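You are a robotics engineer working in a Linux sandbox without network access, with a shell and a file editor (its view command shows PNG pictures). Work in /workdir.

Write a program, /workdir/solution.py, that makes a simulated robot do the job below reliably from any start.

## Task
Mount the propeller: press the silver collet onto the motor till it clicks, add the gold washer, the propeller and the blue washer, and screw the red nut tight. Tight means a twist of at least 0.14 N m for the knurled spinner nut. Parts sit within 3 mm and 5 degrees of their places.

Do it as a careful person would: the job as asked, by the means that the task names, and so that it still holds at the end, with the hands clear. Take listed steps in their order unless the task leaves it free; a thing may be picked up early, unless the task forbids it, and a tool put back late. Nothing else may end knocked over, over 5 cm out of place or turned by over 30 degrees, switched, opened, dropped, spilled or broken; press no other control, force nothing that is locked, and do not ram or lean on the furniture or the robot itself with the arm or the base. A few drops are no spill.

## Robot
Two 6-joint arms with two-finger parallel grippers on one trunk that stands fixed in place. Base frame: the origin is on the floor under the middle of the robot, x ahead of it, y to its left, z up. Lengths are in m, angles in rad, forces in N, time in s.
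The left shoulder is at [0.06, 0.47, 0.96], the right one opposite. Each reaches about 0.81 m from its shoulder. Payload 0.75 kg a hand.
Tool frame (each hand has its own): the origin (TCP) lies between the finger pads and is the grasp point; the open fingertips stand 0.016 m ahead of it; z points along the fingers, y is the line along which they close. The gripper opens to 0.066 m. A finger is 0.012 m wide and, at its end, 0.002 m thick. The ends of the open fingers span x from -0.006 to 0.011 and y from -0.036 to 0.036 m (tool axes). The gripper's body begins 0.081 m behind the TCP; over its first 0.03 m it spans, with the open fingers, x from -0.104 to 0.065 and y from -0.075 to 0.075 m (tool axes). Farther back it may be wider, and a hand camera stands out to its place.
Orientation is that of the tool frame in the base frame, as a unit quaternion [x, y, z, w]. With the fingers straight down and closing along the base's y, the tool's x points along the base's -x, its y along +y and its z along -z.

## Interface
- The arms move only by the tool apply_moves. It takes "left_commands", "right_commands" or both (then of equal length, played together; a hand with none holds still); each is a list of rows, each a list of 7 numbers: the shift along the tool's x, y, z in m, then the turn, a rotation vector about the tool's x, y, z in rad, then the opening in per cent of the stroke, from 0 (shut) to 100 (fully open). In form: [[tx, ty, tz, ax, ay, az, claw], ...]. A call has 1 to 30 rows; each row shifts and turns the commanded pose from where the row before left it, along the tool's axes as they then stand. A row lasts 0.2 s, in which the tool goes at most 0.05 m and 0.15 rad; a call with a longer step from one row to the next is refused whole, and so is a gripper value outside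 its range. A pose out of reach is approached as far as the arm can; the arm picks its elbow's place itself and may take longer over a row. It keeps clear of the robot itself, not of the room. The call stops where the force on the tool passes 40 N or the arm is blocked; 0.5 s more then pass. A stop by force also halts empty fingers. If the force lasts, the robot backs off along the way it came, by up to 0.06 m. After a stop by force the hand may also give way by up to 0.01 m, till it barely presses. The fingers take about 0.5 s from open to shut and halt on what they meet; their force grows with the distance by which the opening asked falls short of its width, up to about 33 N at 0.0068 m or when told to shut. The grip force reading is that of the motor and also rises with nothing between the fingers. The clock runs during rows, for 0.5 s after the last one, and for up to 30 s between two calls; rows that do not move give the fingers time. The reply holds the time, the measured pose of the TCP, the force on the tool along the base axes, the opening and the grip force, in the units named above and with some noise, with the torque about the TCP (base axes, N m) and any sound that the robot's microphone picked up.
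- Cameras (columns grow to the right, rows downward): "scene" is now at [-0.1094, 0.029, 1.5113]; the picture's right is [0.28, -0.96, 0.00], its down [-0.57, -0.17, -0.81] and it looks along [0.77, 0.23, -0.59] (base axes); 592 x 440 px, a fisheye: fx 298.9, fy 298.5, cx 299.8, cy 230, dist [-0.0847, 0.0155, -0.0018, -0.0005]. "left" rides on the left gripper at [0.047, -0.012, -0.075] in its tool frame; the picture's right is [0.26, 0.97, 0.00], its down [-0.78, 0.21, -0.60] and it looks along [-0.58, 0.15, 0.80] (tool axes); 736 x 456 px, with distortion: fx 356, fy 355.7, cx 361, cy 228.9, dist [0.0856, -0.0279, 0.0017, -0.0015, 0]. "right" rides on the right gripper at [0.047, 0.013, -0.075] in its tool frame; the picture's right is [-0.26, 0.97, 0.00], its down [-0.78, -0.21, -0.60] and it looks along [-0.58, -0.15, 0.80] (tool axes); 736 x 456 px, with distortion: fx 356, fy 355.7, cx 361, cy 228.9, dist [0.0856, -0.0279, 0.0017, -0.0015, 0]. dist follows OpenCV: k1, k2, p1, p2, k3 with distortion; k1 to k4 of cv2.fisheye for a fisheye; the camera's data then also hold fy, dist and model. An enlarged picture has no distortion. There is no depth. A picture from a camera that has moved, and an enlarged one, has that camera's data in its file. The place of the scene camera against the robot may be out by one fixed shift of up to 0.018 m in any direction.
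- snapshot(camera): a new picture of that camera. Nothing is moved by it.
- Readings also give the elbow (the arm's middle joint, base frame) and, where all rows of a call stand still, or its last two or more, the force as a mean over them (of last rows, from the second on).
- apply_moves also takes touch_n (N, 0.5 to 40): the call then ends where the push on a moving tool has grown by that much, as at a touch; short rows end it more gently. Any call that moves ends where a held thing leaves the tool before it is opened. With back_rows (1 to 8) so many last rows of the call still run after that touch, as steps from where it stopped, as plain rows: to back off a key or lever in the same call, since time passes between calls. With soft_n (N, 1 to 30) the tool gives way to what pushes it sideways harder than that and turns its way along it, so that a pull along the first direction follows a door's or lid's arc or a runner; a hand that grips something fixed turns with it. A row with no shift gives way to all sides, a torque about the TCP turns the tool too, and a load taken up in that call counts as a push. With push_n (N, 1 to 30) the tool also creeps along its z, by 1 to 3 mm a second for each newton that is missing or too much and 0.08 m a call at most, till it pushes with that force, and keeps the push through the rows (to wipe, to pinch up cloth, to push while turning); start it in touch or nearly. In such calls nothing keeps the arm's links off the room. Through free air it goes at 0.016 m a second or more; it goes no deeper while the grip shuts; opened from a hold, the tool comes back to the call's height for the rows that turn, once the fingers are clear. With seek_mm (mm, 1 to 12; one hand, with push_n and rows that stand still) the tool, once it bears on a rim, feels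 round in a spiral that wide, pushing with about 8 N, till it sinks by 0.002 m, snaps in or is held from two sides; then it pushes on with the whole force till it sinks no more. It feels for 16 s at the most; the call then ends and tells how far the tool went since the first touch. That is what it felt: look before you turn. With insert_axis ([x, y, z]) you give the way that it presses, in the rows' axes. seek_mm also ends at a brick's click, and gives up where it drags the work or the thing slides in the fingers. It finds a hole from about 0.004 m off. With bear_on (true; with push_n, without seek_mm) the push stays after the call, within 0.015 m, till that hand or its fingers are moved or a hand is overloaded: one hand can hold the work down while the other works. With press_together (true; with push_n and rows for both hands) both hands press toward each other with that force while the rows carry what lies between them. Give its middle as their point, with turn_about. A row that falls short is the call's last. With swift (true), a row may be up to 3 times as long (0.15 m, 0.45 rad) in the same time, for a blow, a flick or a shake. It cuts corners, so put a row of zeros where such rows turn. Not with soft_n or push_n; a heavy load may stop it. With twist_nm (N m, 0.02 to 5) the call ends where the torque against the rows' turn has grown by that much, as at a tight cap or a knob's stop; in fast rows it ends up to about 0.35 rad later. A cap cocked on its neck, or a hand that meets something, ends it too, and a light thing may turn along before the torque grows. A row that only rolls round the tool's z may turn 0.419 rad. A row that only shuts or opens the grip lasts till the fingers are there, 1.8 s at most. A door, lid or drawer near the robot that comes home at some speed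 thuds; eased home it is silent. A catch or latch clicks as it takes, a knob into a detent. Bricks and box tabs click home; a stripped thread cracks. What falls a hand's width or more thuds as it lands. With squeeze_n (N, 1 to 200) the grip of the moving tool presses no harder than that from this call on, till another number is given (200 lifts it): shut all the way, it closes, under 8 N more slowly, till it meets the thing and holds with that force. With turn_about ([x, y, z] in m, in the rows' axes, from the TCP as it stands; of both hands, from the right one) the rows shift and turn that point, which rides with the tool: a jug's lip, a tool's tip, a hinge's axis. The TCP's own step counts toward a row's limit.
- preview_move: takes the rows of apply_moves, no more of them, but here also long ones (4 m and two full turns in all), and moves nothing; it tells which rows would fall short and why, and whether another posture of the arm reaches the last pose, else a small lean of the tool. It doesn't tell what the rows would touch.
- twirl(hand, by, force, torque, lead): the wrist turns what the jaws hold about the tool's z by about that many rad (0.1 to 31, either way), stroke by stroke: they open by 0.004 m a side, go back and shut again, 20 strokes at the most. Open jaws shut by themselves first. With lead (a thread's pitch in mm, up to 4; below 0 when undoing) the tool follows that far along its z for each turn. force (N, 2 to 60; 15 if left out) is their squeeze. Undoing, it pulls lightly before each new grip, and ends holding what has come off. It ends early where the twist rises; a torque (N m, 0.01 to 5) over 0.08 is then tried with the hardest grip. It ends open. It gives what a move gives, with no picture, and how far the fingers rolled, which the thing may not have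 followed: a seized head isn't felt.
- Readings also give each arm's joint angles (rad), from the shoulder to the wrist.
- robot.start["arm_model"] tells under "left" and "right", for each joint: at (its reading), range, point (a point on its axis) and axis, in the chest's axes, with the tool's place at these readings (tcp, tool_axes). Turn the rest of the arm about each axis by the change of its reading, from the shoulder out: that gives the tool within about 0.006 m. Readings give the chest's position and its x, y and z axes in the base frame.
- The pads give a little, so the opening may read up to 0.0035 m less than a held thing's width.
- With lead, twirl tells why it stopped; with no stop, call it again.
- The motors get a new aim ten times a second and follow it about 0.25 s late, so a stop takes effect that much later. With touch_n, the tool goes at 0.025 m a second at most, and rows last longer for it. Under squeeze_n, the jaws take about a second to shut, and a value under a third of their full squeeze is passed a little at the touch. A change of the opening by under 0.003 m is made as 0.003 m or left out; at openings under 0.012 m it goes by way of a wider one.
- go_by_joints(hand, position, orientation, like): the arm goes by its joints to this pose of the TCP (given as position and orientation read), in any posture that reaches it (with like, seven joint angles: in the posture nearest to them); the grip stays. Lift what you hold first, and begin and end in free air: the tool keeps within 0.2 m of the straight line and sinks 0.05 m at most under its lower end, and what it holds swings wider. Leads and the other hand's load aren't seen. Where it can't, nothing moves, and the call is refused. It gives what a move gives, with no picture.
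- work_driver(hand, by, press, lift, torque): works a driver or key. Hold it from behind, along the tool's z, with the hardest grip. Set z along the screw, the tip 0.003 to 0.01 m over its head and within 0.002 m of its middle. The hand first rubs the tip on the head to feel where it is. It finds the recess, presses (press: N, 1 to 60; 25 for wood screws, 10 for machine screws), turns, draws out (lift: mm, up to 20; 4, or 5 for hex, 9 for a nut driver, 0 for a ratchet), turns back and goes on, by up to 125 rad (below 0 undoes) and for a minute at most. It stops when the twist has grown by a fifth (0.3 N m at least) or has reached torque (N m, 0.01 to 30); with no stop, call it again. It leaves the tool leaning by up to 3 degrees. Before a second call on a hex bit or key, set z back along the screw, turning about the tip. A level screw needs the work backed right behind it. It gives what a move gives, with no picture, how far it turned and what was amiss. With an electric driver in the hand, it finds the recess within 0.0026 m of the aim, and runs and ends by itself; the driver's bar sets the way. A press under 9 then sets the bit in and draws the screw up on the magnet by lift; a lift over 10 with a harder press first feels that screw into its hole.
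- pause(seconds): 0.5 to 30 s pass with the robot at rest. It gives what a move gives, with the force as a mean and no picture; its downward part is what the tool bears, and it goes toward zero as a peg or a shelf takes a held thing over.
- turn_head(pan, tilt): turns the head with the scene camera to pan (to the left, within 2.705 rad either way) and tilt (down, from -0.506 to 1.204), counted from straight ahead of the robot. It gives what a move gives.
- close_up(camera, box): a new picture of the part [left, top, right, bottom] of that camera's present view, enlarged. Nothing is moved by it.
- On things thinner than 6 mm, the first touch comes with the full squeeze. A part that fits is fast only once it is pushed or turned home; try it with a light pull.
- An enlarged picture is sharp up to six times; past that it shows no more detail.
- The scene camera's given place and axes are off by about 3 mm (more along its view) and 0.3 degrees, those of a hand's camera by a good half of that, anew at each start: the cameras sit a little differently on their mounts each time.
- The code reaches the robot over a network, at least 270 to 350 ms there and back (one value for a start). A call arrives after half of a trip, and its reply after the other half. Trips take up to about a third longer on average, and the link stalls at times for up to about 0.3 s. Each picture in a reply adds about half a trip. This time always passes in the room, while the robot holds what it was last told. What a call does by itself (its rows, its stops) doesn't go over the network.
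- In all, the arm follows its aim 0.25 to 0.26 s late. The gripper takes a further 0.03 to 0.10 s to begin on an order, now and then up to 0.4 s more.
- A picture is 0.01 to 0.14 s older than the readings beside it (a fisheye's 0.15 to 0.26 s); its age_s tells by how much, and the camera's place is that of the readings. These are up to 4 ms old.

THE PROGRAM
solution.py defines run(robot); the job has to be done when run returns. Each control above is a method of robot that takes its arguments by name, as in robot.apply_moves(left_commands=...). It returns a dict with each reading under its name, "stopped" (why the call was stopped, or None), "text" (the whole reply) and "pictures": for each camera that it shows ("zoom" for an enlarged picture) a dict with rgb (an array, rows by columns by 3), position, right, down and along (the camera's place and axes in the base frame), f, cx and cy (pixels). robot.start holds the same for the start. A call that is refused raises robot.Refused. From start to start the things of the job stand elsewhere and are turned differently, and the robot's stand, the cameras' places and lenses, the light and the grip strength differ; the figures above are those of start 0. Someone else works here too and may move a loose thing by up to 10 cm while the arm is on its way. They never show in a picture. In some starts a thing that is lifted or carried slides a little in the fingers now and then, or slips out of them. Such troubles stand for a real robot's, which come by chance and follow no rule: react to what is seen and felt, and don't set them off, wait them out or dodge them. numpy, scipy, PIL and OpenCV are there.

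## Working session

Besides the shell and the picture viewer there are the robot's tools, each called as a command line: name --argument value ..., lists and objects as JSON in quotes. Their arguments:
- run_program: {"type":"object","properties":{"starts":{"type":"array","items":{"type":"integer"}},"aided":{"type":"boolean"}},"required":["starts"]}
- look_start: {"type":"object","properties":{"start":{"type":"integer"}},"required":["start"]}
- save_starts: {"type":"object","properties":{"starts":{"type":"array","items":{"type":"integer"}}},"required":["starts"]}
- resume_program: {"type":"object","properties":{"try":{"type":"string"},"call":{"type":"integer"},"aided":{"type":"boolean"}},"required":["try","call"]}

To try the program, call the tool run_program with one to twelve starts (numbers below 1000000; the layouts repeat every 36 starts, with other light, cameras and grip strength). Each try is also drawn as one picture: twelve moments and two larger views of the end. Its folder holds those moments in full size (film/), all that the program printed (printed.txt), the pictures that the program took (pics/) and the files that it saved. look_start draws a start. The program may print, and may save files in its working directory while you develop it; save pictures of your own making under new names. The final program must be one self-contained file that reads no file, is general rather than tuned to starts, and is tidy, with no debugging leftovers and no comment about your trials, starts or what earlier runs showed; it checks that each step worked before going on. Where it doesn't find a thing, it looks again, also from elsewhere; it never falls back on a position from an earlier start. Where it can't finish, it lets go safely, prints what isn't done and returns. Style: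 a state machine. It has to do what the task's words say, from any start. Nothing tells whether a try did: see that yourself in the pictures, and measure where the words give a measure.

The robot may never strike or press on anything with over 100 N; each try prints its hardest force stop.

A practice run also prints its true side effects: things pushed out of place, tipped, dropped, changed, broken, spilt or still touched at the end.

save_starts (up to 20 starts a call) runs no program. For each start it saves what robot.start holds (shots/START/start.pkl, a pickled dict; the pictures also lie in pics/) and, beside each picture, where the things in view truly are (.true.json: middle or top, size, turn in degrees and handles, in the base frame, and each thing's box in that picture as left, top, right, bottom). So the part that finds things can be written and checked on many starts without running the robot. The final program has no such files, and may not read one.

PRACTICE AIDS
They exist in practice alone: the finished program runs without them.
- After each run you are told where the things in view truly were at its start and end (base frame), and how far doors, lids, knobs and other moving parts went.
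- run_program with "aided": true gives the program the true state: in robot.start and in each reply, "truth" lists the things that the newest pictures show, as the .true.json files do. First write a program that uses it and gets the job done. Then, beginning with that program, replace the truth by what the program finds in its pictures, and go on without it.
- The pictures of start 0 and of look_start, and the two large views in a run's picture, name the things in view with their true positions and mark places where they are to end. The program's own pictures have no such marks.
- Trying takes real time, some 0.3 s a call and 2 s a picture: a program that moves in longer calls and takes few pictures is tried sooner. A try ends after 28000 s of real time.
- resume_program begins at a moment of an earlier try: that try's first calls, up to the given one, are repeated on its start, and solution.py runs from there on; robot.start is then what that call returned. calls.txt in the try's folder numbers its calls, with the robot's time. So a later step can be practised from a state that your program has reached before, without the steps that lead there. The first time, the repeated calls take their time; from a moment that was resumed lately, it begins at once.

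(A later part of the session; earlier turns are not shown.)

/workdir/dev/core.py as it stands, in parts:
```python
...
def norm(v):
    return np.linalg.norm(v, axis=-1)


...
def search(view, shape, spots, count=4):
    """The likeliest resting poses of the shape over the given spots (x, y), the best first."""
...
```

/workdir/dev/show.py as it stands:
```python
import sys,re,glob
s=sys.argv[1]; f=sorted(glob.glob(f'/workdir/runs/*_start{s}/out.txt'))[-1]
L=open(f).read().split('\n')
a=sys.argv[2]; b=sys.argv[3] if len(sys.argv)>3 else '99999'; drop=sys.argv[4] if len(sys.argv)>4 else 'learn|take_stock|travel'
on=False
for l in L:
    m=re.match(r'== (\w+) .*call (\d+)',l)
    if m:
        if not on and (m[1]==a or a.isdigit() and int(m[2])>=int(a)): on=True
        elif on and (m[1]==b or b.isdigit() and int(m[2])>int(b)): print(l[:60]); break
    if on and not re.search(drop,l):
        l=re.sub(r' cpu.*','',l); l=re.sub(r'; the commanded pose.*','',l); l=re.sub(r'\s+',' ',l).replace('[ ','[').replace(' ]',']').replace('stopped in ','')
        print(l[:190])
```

```bash
cd /workdir; python3 dev/show.py 184 100 215 'learn|take_stock|settle x0' | cut -c1-175
```

```text
== SURVEY gold washer call 102 clock 292
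== INSPECT gold washer call 110 clock 292
== CHOOSE gold washer call 110 clock 292
 plan red nut cost 0.9 left h 8.5 lean -30 sh 0.0 relay 357.3 -21.7 19.5 tilt 0.0@0
== PICK red nut call 110 clock 292
 [112] travel left via 0 q [-0.38, 0.7, 1.45, -0.99, 1.43, 2.12] left [-0. -0. 0.2 -0.1 -0. 0.] w 40.1 
 fit[pick] red nut: 403.3 147.9 23.4 tilt 89.7@61 sup 0.47 cov 1.00 col 0.83 moved [0.7 1. 0.5 -0. 0. -0.2] T[399 153 23 t90 y62.0] f012
 [115] glide x1 left [-0.9 0.6 -0.6 -0.1 0.3 -0.] F [-4.6 1.6 1.5] Tq [0.05, 0.06, -0.1] w 40.1 
 [116] glide x1 left [-0.7 1.2 -1.3 -0.1 0.5 0.] F [-4.3 2.2 0.7] Tq [0.02, 0.06, -0.11] w 40.1 
 [118] settle x2 left [0.2 1. 1.1 0.1 0.2 0.3] F [-0.1 -1.4 0.6] Tq [0.0, -0.04, 0.08] w 40.1 
 [119] grip 0 F [2. -1.4 2.4] Tq [0.02, 0.01, -0.05] w 28.9 ff 28.8
 [120] glide x1 left [-1. -0.2 1.4 -0.2 0. -0.] F [4.5 -2.9 -3.7] Tq [-0.02, -0.04, 0.08] w 28.9 
== SET_DOWN red nut call 120 clock 325
 [122] STOP row 10 (left hand): the held thing left the tool
SET_DOWN was interrupted: row 10 (left hand): the held thing left the tool
== RECOVER red nut call 122 clock 335
 [123] grip 0 F [1.1 0. 0.8] Tq [0.03, 0.02, 0.03] w 0.0 ff 21.4
 [124] grip 12 F [1.3 -3. 0.8] Tq [0.06, 0.02, 0.01] w 12.1 ff 0.1
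 [126] travel left via 0 q [-1.21, 0.5, 0.9, 0.58, 1.23, 1.75] left [-0. -0.2 -0.1 0.2 -0.3 -0.2] w 12.1 
== CHECK red nut call 126 clock 341
 [128] travel left via 0 q [0.52, -0.24, 1.6, -0.0, 1.78, 0.52] left [-0.1 0.1 0.1 0.1 0. -0.2] w 12.1 
 on_axis propeller: 407.3 98.5 132.5 tilt 0.3@-102 sup 0.10 cov 0.75 col 0.10 off seat [0. 0.2 5.9] T[327 288 6 t0 y-83.0] f013
== SURVEY red nut call 129 clock 351
== INSPECT red nut call 137 clock 351
 [139] travel left via 0 q [-0.42, 0.76, 1.09, -0.86, 1.25, -1.53] left [-0. 0.3 -0.1 -0.5 0.1 -0.2] w 66.0 
 tri red nut: 439.8 105.5 32.0 tilt 20.2@85 sc 0.03 T[139 -38 -14 t104 y64.0] f014
 [142] travel left via 2 q [-0.92, 0.5, 1.51, -0.94, 1.04, -1.47] left [0. 0.1 0.3 -0.2 -0. -0.2] w 66.0 
 tri red nut: 196.9 3.2 26.5 tilt 91.2@88 sc 0.00 T[139 -38 -14 t104 y64.0] f015
 [145] travel left via 2 q [-0.53, 0.11, 2.03, -0.9, 1.25, -1.14] left [0.1 -0. 0.3 -0.2 0.1 0.] w 66.0 
 tri red nut: 196.7 186.6 14.7 tilt 101.1@172 sc 0.01 T[139 -38 -14 t104 y64.0] f016
== CHOOSE red nut call 147 clock 388
 plan propeller cost 0.0 left h 9.0 lean -35 sh 0.0 
== PICK propeller call 147 clock 388
 [148] travel left via 0 q [-0.26, 0.11, 2.12, -0.74, 0.89, -1.43] left [-0.1 0.2 -0.1 -0. -0.1 -0.3] w 34.0 
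 fit[pick] propeller: 331.7 281.8 5.3 tilt 1.5@48 sup 0.50 cov 1.00 col 0.73 moved [-0.4 -0.5 -0.8 -1.1 0.7 0.] T[327 288 6 t0 y-83.0] f017
 [151] glide x1 left [-0.3 -0.5 -1. -0.2 0.2 -0.1] F [0.1 -0.8 2.3] Tq [-0.03, 0.13, -0.09] w 34.0 
 [152] glide x1 left [-1.3 -0.7 0.5 -0.1 0.1 0.1] F [1.9 -0.2 1.5] Tq [-0.02, 0.06, -0.07] w 34.0 
 [153] settle x1 left [0.4 -0.2 0. 0.2 -0.3 -0.1] F [1.9 0.8 2.3] Tq [0.04, -0.08, 0.0] w 34.2 
 [154] grip 0 F [1.3 0.6 2.] Tq [0.0, -0.12, 0.07] w 20.9 ff 29.3
 [155] glide x1 left [1.7 -0. 0.5 -0.1 -0.1 0.4] F [0.4 -0.1 -2.2] Tq [0.05, -0.05, 0.08] w 20.9 
== ALIGN propeller call 155 clock 406
 [156] travel left via 2 q [-0.59, 0.77, 0.7, -0.55, 1.76, -1.56] left [-0.2 0.6 -0.5 -0. 0.4 0.1] w 20.7 
 in_fingers propeller: 408.6 100.2 179.5 tilt 0.8@-106 sup 0.36 cov 0.97 col 0.58 moved(tool) [-1.5 -0.7 0.5 -0.7 -0.6 -0.5] T[406 106 180 t1 y-124.0] f018
== SEAT propeller call 159 clock 412
 [160] glide x1 left [-1. -1.4 1. -0.3 0.2 -0.1] F [8.1 -4.8 1.7] Tq [0.1, 0.08, -0.05] w 20.7 | held [1.1 1.5 157.] tilt 0.4
 [161] settle x1 left [-1. -0.9 -0.4 -0. 0.2 -0.2] F [7.4 -3.6 1.5] Tq [0.09, 0.03, -0.05] w 20.7 | held [1.1 0.9 157.4] tilt 0.2
 [162] seek 20s F [-2.6 -1.7 5.1] Tq [-0.07, 0.01, 0.1] w 20.6 | held [0.3 1.1 119.9] tilt 2.0
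== RELEASE propeller call 162 clock 438
 [164] grip 34 F [-1.9 1.2 -1.6] Tq [-0.07, -0.06, 0.03] w 33.7 ff 0.1
 [165] travel left via 0 q [-0.58, 0.6, 0.98, -0.57, 1.53, -1.44] left [-0. 0.2 -0.3 -0.3 0.2 -0.] w 33.7 
== CHECK propeller call 165 clock 443
 [166] travel left via 0 q [0.52, -0.24, 1.6, -0.0, 1.78, 0.52] left [0.3 0.1 -0. -0.3 -0. 0.4] w 33.7 
 on_axis propeller: 407.4 98.2 126.8 tilt 0.2@-93 sup 0.24 cov 0.95 col 0.60 off seat [0.1 -0. 0.2] T[405 105 127 t0 y-118.0] f019
The propeller is mounted.
== SURVEY propeller call 167 clock 450
== INSPECT propeller call 175 clock 450
 [177] travel left via 0 q [-0.71, 0.79, 0.85, 0.19, 1.22, 2.73] left [-0.1 0.1 0. 0.2 -0. 0.2] w 65.6 
 tri red nut: 440.6 102.7 33.2 tilt 13.0@90 sc 0.06 T[139 -38 -14 t104 y64.0] f020
 [180] travel left via 2 q [-1.1, 0.01, 1.94, 0.23, 0.92, 2.63] left [0.3 0.2 0.4 -0.2 -0.5 0.5] w 65.6 
 tri red nut: 198.6 182.0 29.6 tilt 17.7@-34 sc 0.01 T[139 -38 -14 t104 y64.0] f021
 [183] travel left via 2 q [-0.71, 0.98, 0.49, 0.11, 1.55, 2.76] left [0. 0.1 0.1 -0.1 -0.1 -0.1] w 65.6 
 tri red nut: 434.2 103.1 36.0 tilt 21.7@144 sc 0.02 T[139 -38 -14 t104 y64.0] f022
== CHOOSE propeller call 185 clock 491
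 plan blue washer cost 0.0 right h 4.0 lean -45 sh 0.0 
== PICK blue washer call 185 clock 491
 [187] travel left via 0 q [0.52, -0.24, 1.6, -0.0, 1.78, 0.52] left [0. -0.3 0.2 0. -0.4 -0.3] w 65.6 
 [189] travel right via 0 q [0.59, 0.75, 1.21, 0.87, 1.03, 1.5] left [-0.3 0.4 -0.1 0.4 0. -0.1] w 36.0 
 fit[pick] blue washer: 436.0 -59.5 20.3 tilt 0.6@-12 sup 0.58 cov 1.00 col 1.00 moved [0.1 -0. -0.9 0. -0.6 -0.] T[435 -53 21 t0 y-115.0] f023
 [192] glide x1 left [1. 0.7 0.5 0. -0.2 0.1] F [0. -0.3 1.7] Tq [-0.03, 0.05, 0.11] w 36.0 
 [193] glide x1 left [0.2 0.3 1.6 -0.1 -0.2 0.2] F [1.5 -0.1 1.8] Tq [-0.06, 0.09, 0.11] w 36.0 
 [194] grip 0 F [-0.5 -0.7 2.1] Tq [0.0, -0.04, 0.02] w 22.8 ff 28.8
 [195] glide x1 left [1.2 0.7 2.8 0.2 -0.5 -0.1] F [-0.3 1.3 -3.1] Tq [0.02, -0.06, -0.12] w 22.8 
== ALIGN blue washer call 195 clock 525
 [196] travel right via 2 q [0.89, 0.96, 0.46, 0.52, 1.12, 2.31] left [-0.1 0.9 -1.1 -0. 0.4 0.1] w 22.8 
 in_fingers blue washer: 405.9 96.8 180.2 tilt 0.3@125 sup 0.50 cov 1.00 col 0.97 moved(tool) [-0.3 0.2 -1.6 0.1 -0.7 0.1] T[403 103 180 t0 y-125.0] f024
== SEAT blue washer call 199 clock 530
 [200] glide x1 left [1.4 0.7 2.6 0.3 -0.2 0.] F [7.7 9.6 1.5] Tq [-0.15, 0.07, 0.05] w 22.8 | held [-1.4 -0.7 155.4] tilt 0.3
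 [201] settle x1 left [1.2 0.1 0.8 -0.1 -0. -0.1] F [3.1 4.4 -0.9] Tq [-0.12, 0.03, 0.02] w 22.8 | held [-1.2 -0. 156.2] tilt 0.1
 [202] STOP row 2 (right hand): it sank and bears again, or is held from two sides
 [202] seek 11s F [3.4 4.6 2.5] Tq [-0.12, 0.05, 0.07] w 22.4 | held [0.6 2.9 140.5] tilt 3.4
 [204] glide x2 left [0.5 -0.1 -1.2 -0.5 0.1 0.2] F [-4.8 -3.2 -1.6] Tq [0.13, -0.06, -0.07] w 22.4 | held [-0.5 0.1 141.7] tilt 0.5
 [205] STOP row 2 (right hand): it sank and bears again, or is held from two sides
 [205] seek 14s F [2.7 1.4 1.1] Tq [-0.09, 0.04, 0.09] w 22.3 | held [1.3 8.8 135.6] tilt 1.7
== RELEASE blue washer call 205 clock 564
 [207] grip 36 F [1.2 2.3 0.] Tq [0.0, -0.04, -0.02] w 36.4 ff 0.2
 [208] travel right via 0 q [0.89, 0.88, 0.59, 0.59, 0.98, 2.19] left [-0.1 -0.2 -0.1 0.5 -0.1 -0.2] w 36.4 thud
== CHECK blue washer call 208 clock 569
 [210] travel right via 0 q [-0.52, -0.24, 1.6, 0.0, 1.78, -0.52] left [0.1 -0.2 0.1 -0.3 0. -0.] w 36.4 
 on_axis blue washer: 407.4 98.5 136.1 tilt 0.7@-28 sup 0.12 cov 0.86 col 0.00 off seat [0. 0.3 0.9] T[-19 -470 -848 t90 y34.0] f025
== SURVEY blue washer call 211 clock 579
== INSPECT blue washer call 219 clock 579 cpu 96 rss 301
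```

View /workdir/runs/020_start184/film.png

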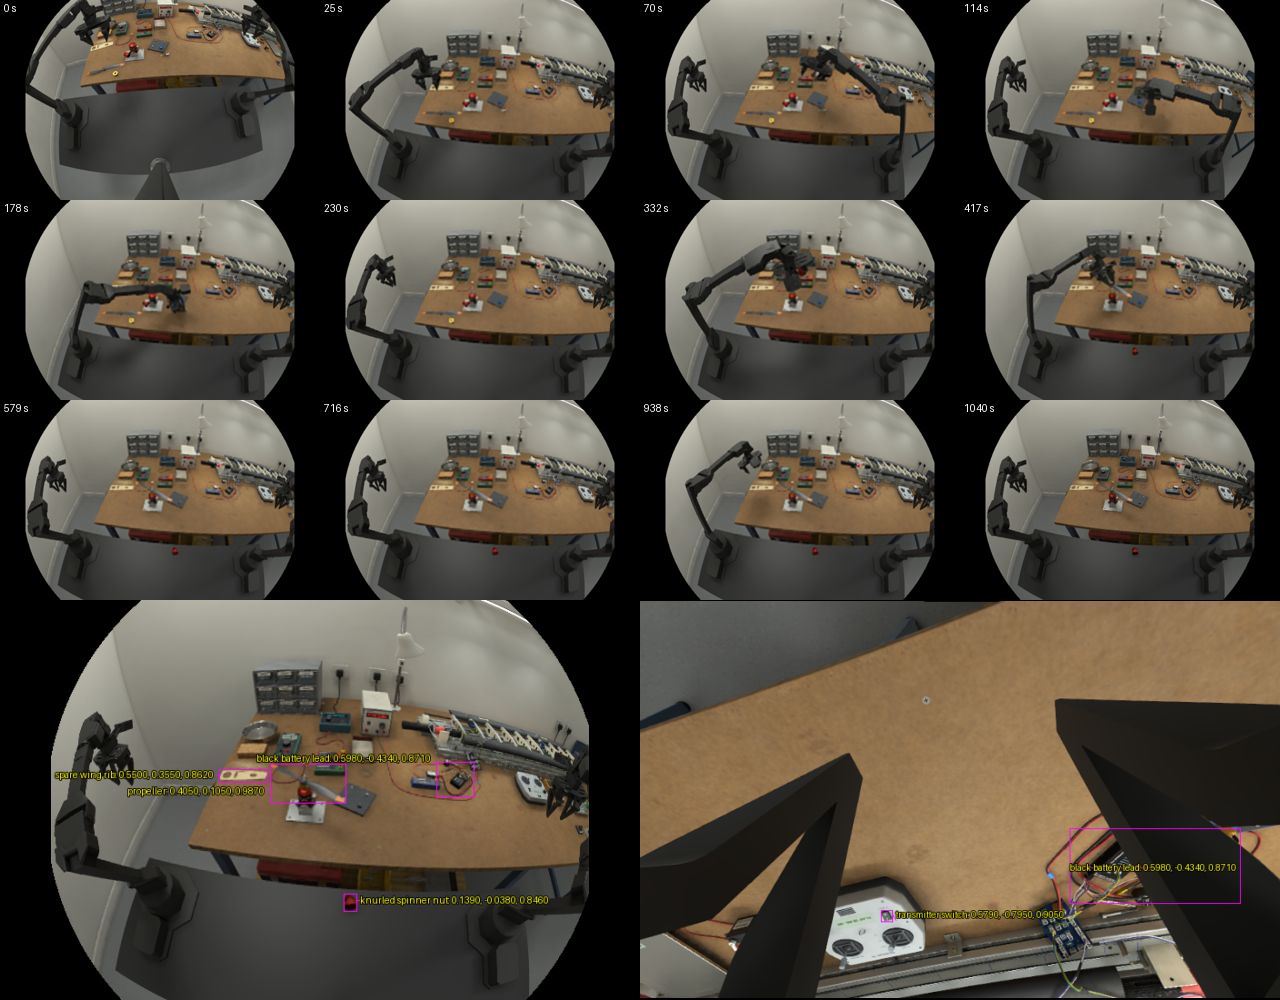

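```bash
cd /workdir; python3 dev/show.py 181 PICK 76 'learn|take_stock|settle x0|travel|tri' | cut -c1-160 | head -12;  python3 dev/show.py 186 195 210 'learn|take_stock|settle x0|travel|tri' | cut -c1-160; grep -h "in_fingers" runs/0{19,20}_*/out.txt | python3 -c "
import sys,re,numpy as np,collections
G=collections.defaultdict(list)
for l in sys.stdin:
    m=re.search(r'in_fingers (\w+).*moved\(tool\) \[(.*?)\]',l); v=np.array(m[2].split(),float); G[m[1]].append((np.linalg.norm(v[:3]),np.linalg.norm(v[3:])))
for k,v in G.items(): v=np.array(v); print(k,len(v),'shift',np.sort(v[:,0])[-7:].round(1),'turn',np.sort(v[:,1])[-7:].round(1))
"; grep -h "^   plan" runs/0{19,20}_*/out.txt | awk '{print $2}' | sort | uniq -c
```

```text
== PICK silver collet call 53 clock 157
 fit[pick] silver collet: 489.4 -126.6 5.7 tilt 94.6@-15 sup 0.26 cov 0.93 col 0.72 moved [0.1 -0.2 -1.1 -0.3 -1.1 -0.1] T[491 -128 6 t96 y-92.0] f006
 [60] glide x1 left [0.8 1.5 3.7 0.1 -0.5 -0.3] F [1.2 1.3 1.4] Tq [-0.11, 0.14, -0.01] w 24.3 
 [64] settle x4 left [-0.7 -0. 0.9 -0.7 0.5 -0.2] F [3.3 2.9 -2.] Tq [-0.06, 0.1, -0.07] w 24.3 
 [65] glide x1 left [1.5 0.7 1.6 0.2 0.1 -0.1] F [-2.7 -2.3 1.] Tq [0.03, -0.03, 0.01] w 24.3 
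 [66] settle x1 left [1.1 0. 0.7 -0.2 0.2 0.1] F [-3.2 -3.2 2.3] Tq [-0.13, 0.05, -0.04] w 24.3 
 [67] grip 0 F [-1.8 -1.6 3.6] Tq [-0.04, 0.07, -0.07] w 13.4 ff 32.9
 [68] grip 24 F [0.5 1.2 4.6] Tq [-0.07, 0.1, -0.01] w 23.7 ff 0.1
 [73] settle x5 left [1.7 -2. 0.5 -0.6 0.6 -0.2] F [-2. 2.7 5.2] Tq [-0.15, 0.13, -0.02] w 23.7 
 [74] grip 0 F [-2.2 -1.3 0.2] Tq [0.07, -0.01, 0.0] w 13.1 ff 33.1
 [75] STOP row 7 (right hand): the held thing left the tool
PICK was interrupted: row 7 (right hand): the held thing left the tool
== INSPECT blue washer call 196 clock 518
== CHOOSE blue washer call 196 clock 518
 plan red nut cost 0.5 right h 8.0 lean 120 sh 0.0 relay 393.4 -124.0 14.0 tilt 104.0@144
== PICK red nut call 196 clock 518
 fit[pick] red nut: 482.9 -69.8 15.2 tilt 89.1@1 sup 0.44 cov 1.00 col 0.66 moved [0.5 0.4 -0.1 0. -0.6 -0.1] T[483 -72 15 t90 y1.0] f019
 [201] glide x1 left [-1.6 -1.3 -1.5 -0.7 0.5 0.1] F [0.1 1.2 1.5] Tq [-0.08, 0.07, -0.08] w 42.0 
 [202] settle x1 left [0.1 0.3 1.5 0. -0.1 0.2] F [-2.2 -3.3 1.1] Tq [0.04, -0.07, 0.08] w 42.0 
 [203] glide x1 left [-0.9 -0.1 -1.3 0. 0.2 0.] F [0.2 0.7 1.4] Tq [-0.07, 0.09, -0.08] w 42.0 
 [208] settle x5 left [-1.5 -0.8 -2.8 -0.4 0.2 -0.1] F [1.5 2.5 -1.4] Tq [-0.04, 0.11, -0.06] w 42.0 
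 [209] grip 0 F [0.3 1.2 -0.3] Tq [0.05, 0.0, -0.03] w 28.8 ff 33.6
 [210] STOP row 7 (right hand): the held thing left the tool
PICK was interrupted: row 7 (right hand): the held thing left the tool
== RECOVER red nut call 210 clock 555
 [211] grip 12 F [1.2 0. 0.2] Tq [-0.02, -0.02, 0.03] w 12.0 ff 0.0
== CHECK red nut call 213 clock 560 cpu 70 rss 294
silver 25 shift [2.5 2.5 2.7 2.8 3.1 3.3 3.6] turn [ 1.9  2.1  2.5  3.1  4.3  4.7 16.8]
gold 19 shift [2.4 2.4 2.5 3.3 3.5 5.1 8.6] turn [0.7 0.9 0.9 0.9 1.1 1.9 8.4]
propeller 19 shift [2.3 2.5 2.9 3.  3.6 4.2 6.7] turn [1.3 1.3 1.3 1.4 1.6 3.8 8.3]
blue 18 shift [2.6 2.7 2.8 2.8 3.1 3.2 3.2] turn [2.4 2.5 2.5 2.5 2.9 3.  3.5]
red 30 shift [2.2 2.5 2.6 2.9 3.1 3.2 3.4] turn [1.1 1.3 1.5 1.6 1.8 1.8 2. ]
     18 blue
     18 gold
     18 propeller
     34 red
     27 silver
```

```bash
cd /workdir; for f in runs/0{19,20}_*/out.txt; do awk -v s=${f:14:3} '/^== SEAT/{p=$3} /^== (PRESS|ENGAGE|RELEASE|ALIGN|SET_DOWN|RECOVER)/{if(o!="")print s,p,o,$2; o=""} /STOP.*(sank|held from|drags|slides|snap)/{st="!"} / seek /{match($0,/held \[.*/); t=substr($0,RSTART+5); gsub(/  +/," ",t); o=o " " $3 st t; st=""}' $f; done | sed 's/\[ /[/g; s/ \]/]/g; s/tilt /t/g' | sort -k2,2 -s | grep -v ' red '
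```

```text
144 blue  5s![-1.7 -0.6 131.3] t0.9 RELEASE
145 blue  20s[0.3 -1.3 130.8] t2.7 RELEASE
147 blue  6s![1.7 -0.4 136.] t1.2 RELEASE
151 blue  4s![3. -1.6 131.9] t0.6 RELEASE
152 blue  7s![0. -0.3 133.] t1.2 RELEASE
154 blue  20s[-2.2 -1.9 132.2] t1.0 RELEASE
180 blue  5s![-0.5 -1.3 131.8] t0.9 RELEASE
181 blue  13s![-2.4 -1. 136.8] t2.5 RELEASE
182 blue  9s![0.2 -1. 130.2] t0.9 RELEASE
183 blue  9s![0.8 -1.9 131.7] t1.3 RELEASE
184 blue  11s![0.6 2.9 140.5] t3.4 14s![1.3 8.8 135.6] t1.7 RELEASE
185 blue  19s[1.6 2.1 133.8] t1.8 RELEASE
186 blue  19s[0.6 0.7 133.4] t1.4 RELEASE
187 blue  5s![2.1 -0.9 132.3] t0.3 RELEASE
188 blue  10s![-0.8 -1.2 132.2] t1.6 RELEASE
189 blue  20s[0.6 -0.4 130.7] t2.0 RELEASE
190 blue  19s![-2.4 -2.1 131.7] t1.8 RELEASE
191 blue  20s[0.2 -0.4 129.8] t3.6 RELEASE
144 gold  15s![-2. -0.3 107.1] t1.5 RELEASE
145 gold  21s[-0.4 -1.3 108.4] t0.5 RELEASE
147 gold  5s![2.8 -0.6 108.4] t1.0 RELEASE
151 gold  16s![1.4 -1. 107.9] t0.4 RELEASE
152 gold  11s![-0.1 -0.5 107.3] t2.7 RELEASE
154 gold  12s![-1.7 -1.3 107.6] t1.4 RELEASE
180 gold  21s[-0.1 -1.8 106.6] t2.2 RELEASE
181 gold  20s[-2.8 1.2 120.6] t1.5 8s![-2.2 -0.9 108.1] t1.0 RELEASE
182 gold  21s[1.4 -1.2 117.3] t3.1 18s[1.2 -0.9 107.5] t1.6 RELEASE
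183 gold  8s![0.2 -1.5 108.1] t1.6 RELEASE
184 gold  11s![0.6 1. 107.5] t1.9 RELEASE
185 gold  12s![1. 1.3 107.7] t2.6 RELEASE
186 gold  13s![1.6 -1.7 106.9] t2.0 RELEASE
187 gold  6s![2.1 -0.9 107.9] t0.9 RELEASE
188 gold  22s[-0.2 0.1 107.6] t2.5 RELEASE
189 gold  11s![0.9 -2. 106.8] t1.5 RELEASE
190 gold  9s![-1.4 2. 119.9] t1.4 8s![-1.7 0.2 107.] t0.7 RELEASE
191 gold  21s[0.6 1.1 106.4] t2.3 RELEASE
144 propeller  10s![-2.7 -0.5 120.1] t1.0 RELEASE
145 propeller  20s[-0.1 -1.9 121.3] t1.3 RELEASE
147 propeller  8s![3.9 -0.4 118.] t1.5 RELEASE
151 propeller  6s![1.8 -0.9 121.] t0.4 RELEASE
152 propeller  12s![2.8 -0.3 118.4] t1.2 RELEASE
154 propeller  20s[-0.8 -1.1 120.7] t1.7 RELEASE
180 propeller  9s![-1.5 -1.5 120.8] t1.4 RELEASE
181 propeller  9s![-1.2 -2. 121.5] t1.4 RELEASE
182 propeller  21s[1.7 -2.8 120.7] t0.8 RELEASE
183 propeller  21s[-0.3 -2. 120.5] t1.0 RELEASE
184 propeller  20s[0.3 1.1 119.9] t2.0 RELEASE
185 propeller  20s[1.2 1.1 116.4] t0.7 RELEASE
186 propeller  24s[2.2 -1.3 119.] t3.3 RELEASE
187 propeller  20s[1. -0.1 121.2] t1.5 RELEASE
188 propeller  20s[0.3 -2.5 117.9] t1.2 RELEASE
189 propeller  8s![-1. 0.8 119.6] t0.7 RELEASE
190 propeller  8s![-0.8 -2.6 120.3] t2.1 RELEASE
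191 propeller  6s![1.9 0.5 116.8] t2.2 RELEASE
144 silver  19s[-1.7 -1.3 102.6] t1.4 PRESS
145 silver  10s![1. -0.1 104.5] t2.9 PRESS
147 silver  8s![2.1 -0.1 113.2] t1.2 9s![2.8 -0.1 103.7] t1.3 PRESS
151 silver  4s![2.1 -0.8 103.3] t0.7 PRESS
152 silver  19s[-0.3 -0.5 102.6] t1.1 PRESS
154 silver  10s![-0.8 -2. 105.7] t1.7 PRESS
180 silver  6s![-1. -1.6 103.5] t2.0 PRESS
181 silver  20s![-0.7 -2.9 103.4] t3.0 PRESS
182 silver  6s![-0.1 0.5 102.2] t1.2 PRESS
183 silver  4s![0.7 -2.2 104.4] t1.0 PRESS
184 silver  12s![0.7 0.9 102.4] t1.5 PRESS
185 silver  7s![0.9 -0.9 102.3] t1.7 PRESS
186 silver  20s[2.2 -1.8 100.6] t1.2 PRESS
187 silver  20s[1.6 -0.7 104.] t0.9 PRESS
188 silver  19s[0.5 -0.2 102.9] t1.1 PRESS
189 silver  10s![-0.9 0.6 102.5] t1.8 PRESS
190 silver  19s[-1.6 -1.3 103.4] t1.6 PRESS
191 silver  8s![0.8 -1. 101.8] t2.0 PRESS
```

```bash
cd /workdir; sed -n '/^def in_fingers/,$p' src/38_search.py; sed -n '/^class Fit/,$p' src/30_shapes.py
```

```text
def in_fingers(views, shape, pose, tool, others):
    """The pose of a held part, which may have slid or swung from the expected one."""
    middle = apply(pose, shape.middle)
    coarse = [view.reduced(0.45 * MM, middle) for view in views]
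    shifts = grid(span(10 * MM, MM), [0], span(10 * MM, MM)) @ tool[:3, :3].T
    starts = []
    for swing in span(30 * DEG, 6 * DEG):
        swung = turned(pose, swing * tool[:3, 1], apply(tool, PINCH))
        scores = sum(scan(view, shape, swung, shifts, others) for view in coarse)
        starts.append((scores.max(), shifted(swung, shifts[scores.argmax()])))
    starts.sort(key=lambda entry: -entry[0])
    spread = leeway((2.5, 0.8, 2.5), (1.5, 5, 1.5), tool[:3, :3])
    expected = fit(views, shape, pose, spread, others)
    slid = max((fit(views, shape, start, spread, others) for _, start in starts[:2]), key=lambda f: f.score)
    return slid if slid.score > 1.15 * expected.score else expected


def on_axis(views, shape, seat, rise, others):
    """The pose of a part that sits on its seat, or up to `rise` above it."""
    if shape is PROPELLER:
        seat = max(seat @ np.array(RESTING[shape]),
                   key=lambda pose: colour_score(views[0], shape, pose, UNMOVED)[0])
    coarse = [view.reduced(0.45 * MM, seat[:3, 3]) for view in views]
    heights = np.arange(-MM, rise, MM)
    scores = [sum(scan(view, shape, shifted(seat, height * UP), UNMOVED, others)[0]
                  for view in coarse) for height in heights]
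    starts = (seat, shifted(seat, heights[np.argmax(scores)] * UP))
    return max((fit(views, shape, start, leeway((0.4, 0.4, 1.5), 1.5), others) for start in starts),
               key=lambda f: f.score)
class Fit:
    """A pose, with how strong the edges along its outline are, what share of the outline has an
    edge at all, and how well the colours agree."""

    pose: np.ndarray
    support: float = 0.0
    coverage: float = 0.0
    colour: float = 0.0

    @property
    def score(self):
        return self.support * self.coverage ** 2 * (0.2 + self.colour)

    @property
    def convincing(self):
        return self.support > 0.1 and self.colour > 0.2


def leeway(shift, turn, axes=np.eye(3)):
    """How far a pose may be off: shifts (mm) and turns (degrees) along the given axes."""
    spread = np.zeros((6, 6))
    spread[:3, :3] = axes * np.asarray(shift) * MM
    spread[3:, 3:] = axes * np.asarray(turn) * DEG
    return spread


def fit(views, shape, pose, spread, others=(), reach=3 * MM):
    """The pose near the given one at which the shape's outline lies on edges in the views."""
    views = [v for v in views if v.contains(v.project(apply(pose, shape.middle)), -30)]
    rng = np.random.default_rng(0)
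    axis = pose[:3, 2]
    spread = spread.copy()
    spread[3:] -= np.outer(axis, axis @ spread[3:])
    spread[:3] -= np.cross(spread[3:].T, axis * shape.middle[2]).T
    start, found = pose, np.zeros(6)
    for stage in range(7):
        edges = Edges(views, shape, pose, reach if stage < 1 else 1.5 * MM, others)
        if len(edges.strength) < 12:
            return Fit(start)
        if stage < 2:
            scale = min(1.0, 0.6 * edges.offsets[-1] / norm(edges.jacobian @ spread).mean())
            found += np.linalg.pinv(spread) @ edges.best_step(spread * scale, rng)
        else:
            offset, weight = edges.nearest()
            rows = edges.jacobian @ spread / edges.noise[:, None]
            weighted = 0.2 * rows.T * weight
            found += np.linalg.solve(weighted @ rows + np.eye(6),
                                     weighted @ (offset / edges.noise) - found)
        pose = nudged(start, spread @ found)
    return judge(views, shape, pose, others)


def judge(views, shape, pose, others=()):
    """How well the views bear out the shape at this very pose."""
    strength = Edges(views, shape, pose, 3 * MM, others).strength
    if len(strength) < 12:
        return Fit(pose)
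    middle = Edges.SAMPLES // 2
    along = strength[:, middle - 1:middle + 2].max(1)
    colour = max(colour_score(view, shape, pose, UNMOVED, others)[0] for view in views)
    return Fit(pose, along.mean() - strength.mean(), np.mean(along > 0.25), colour)
```

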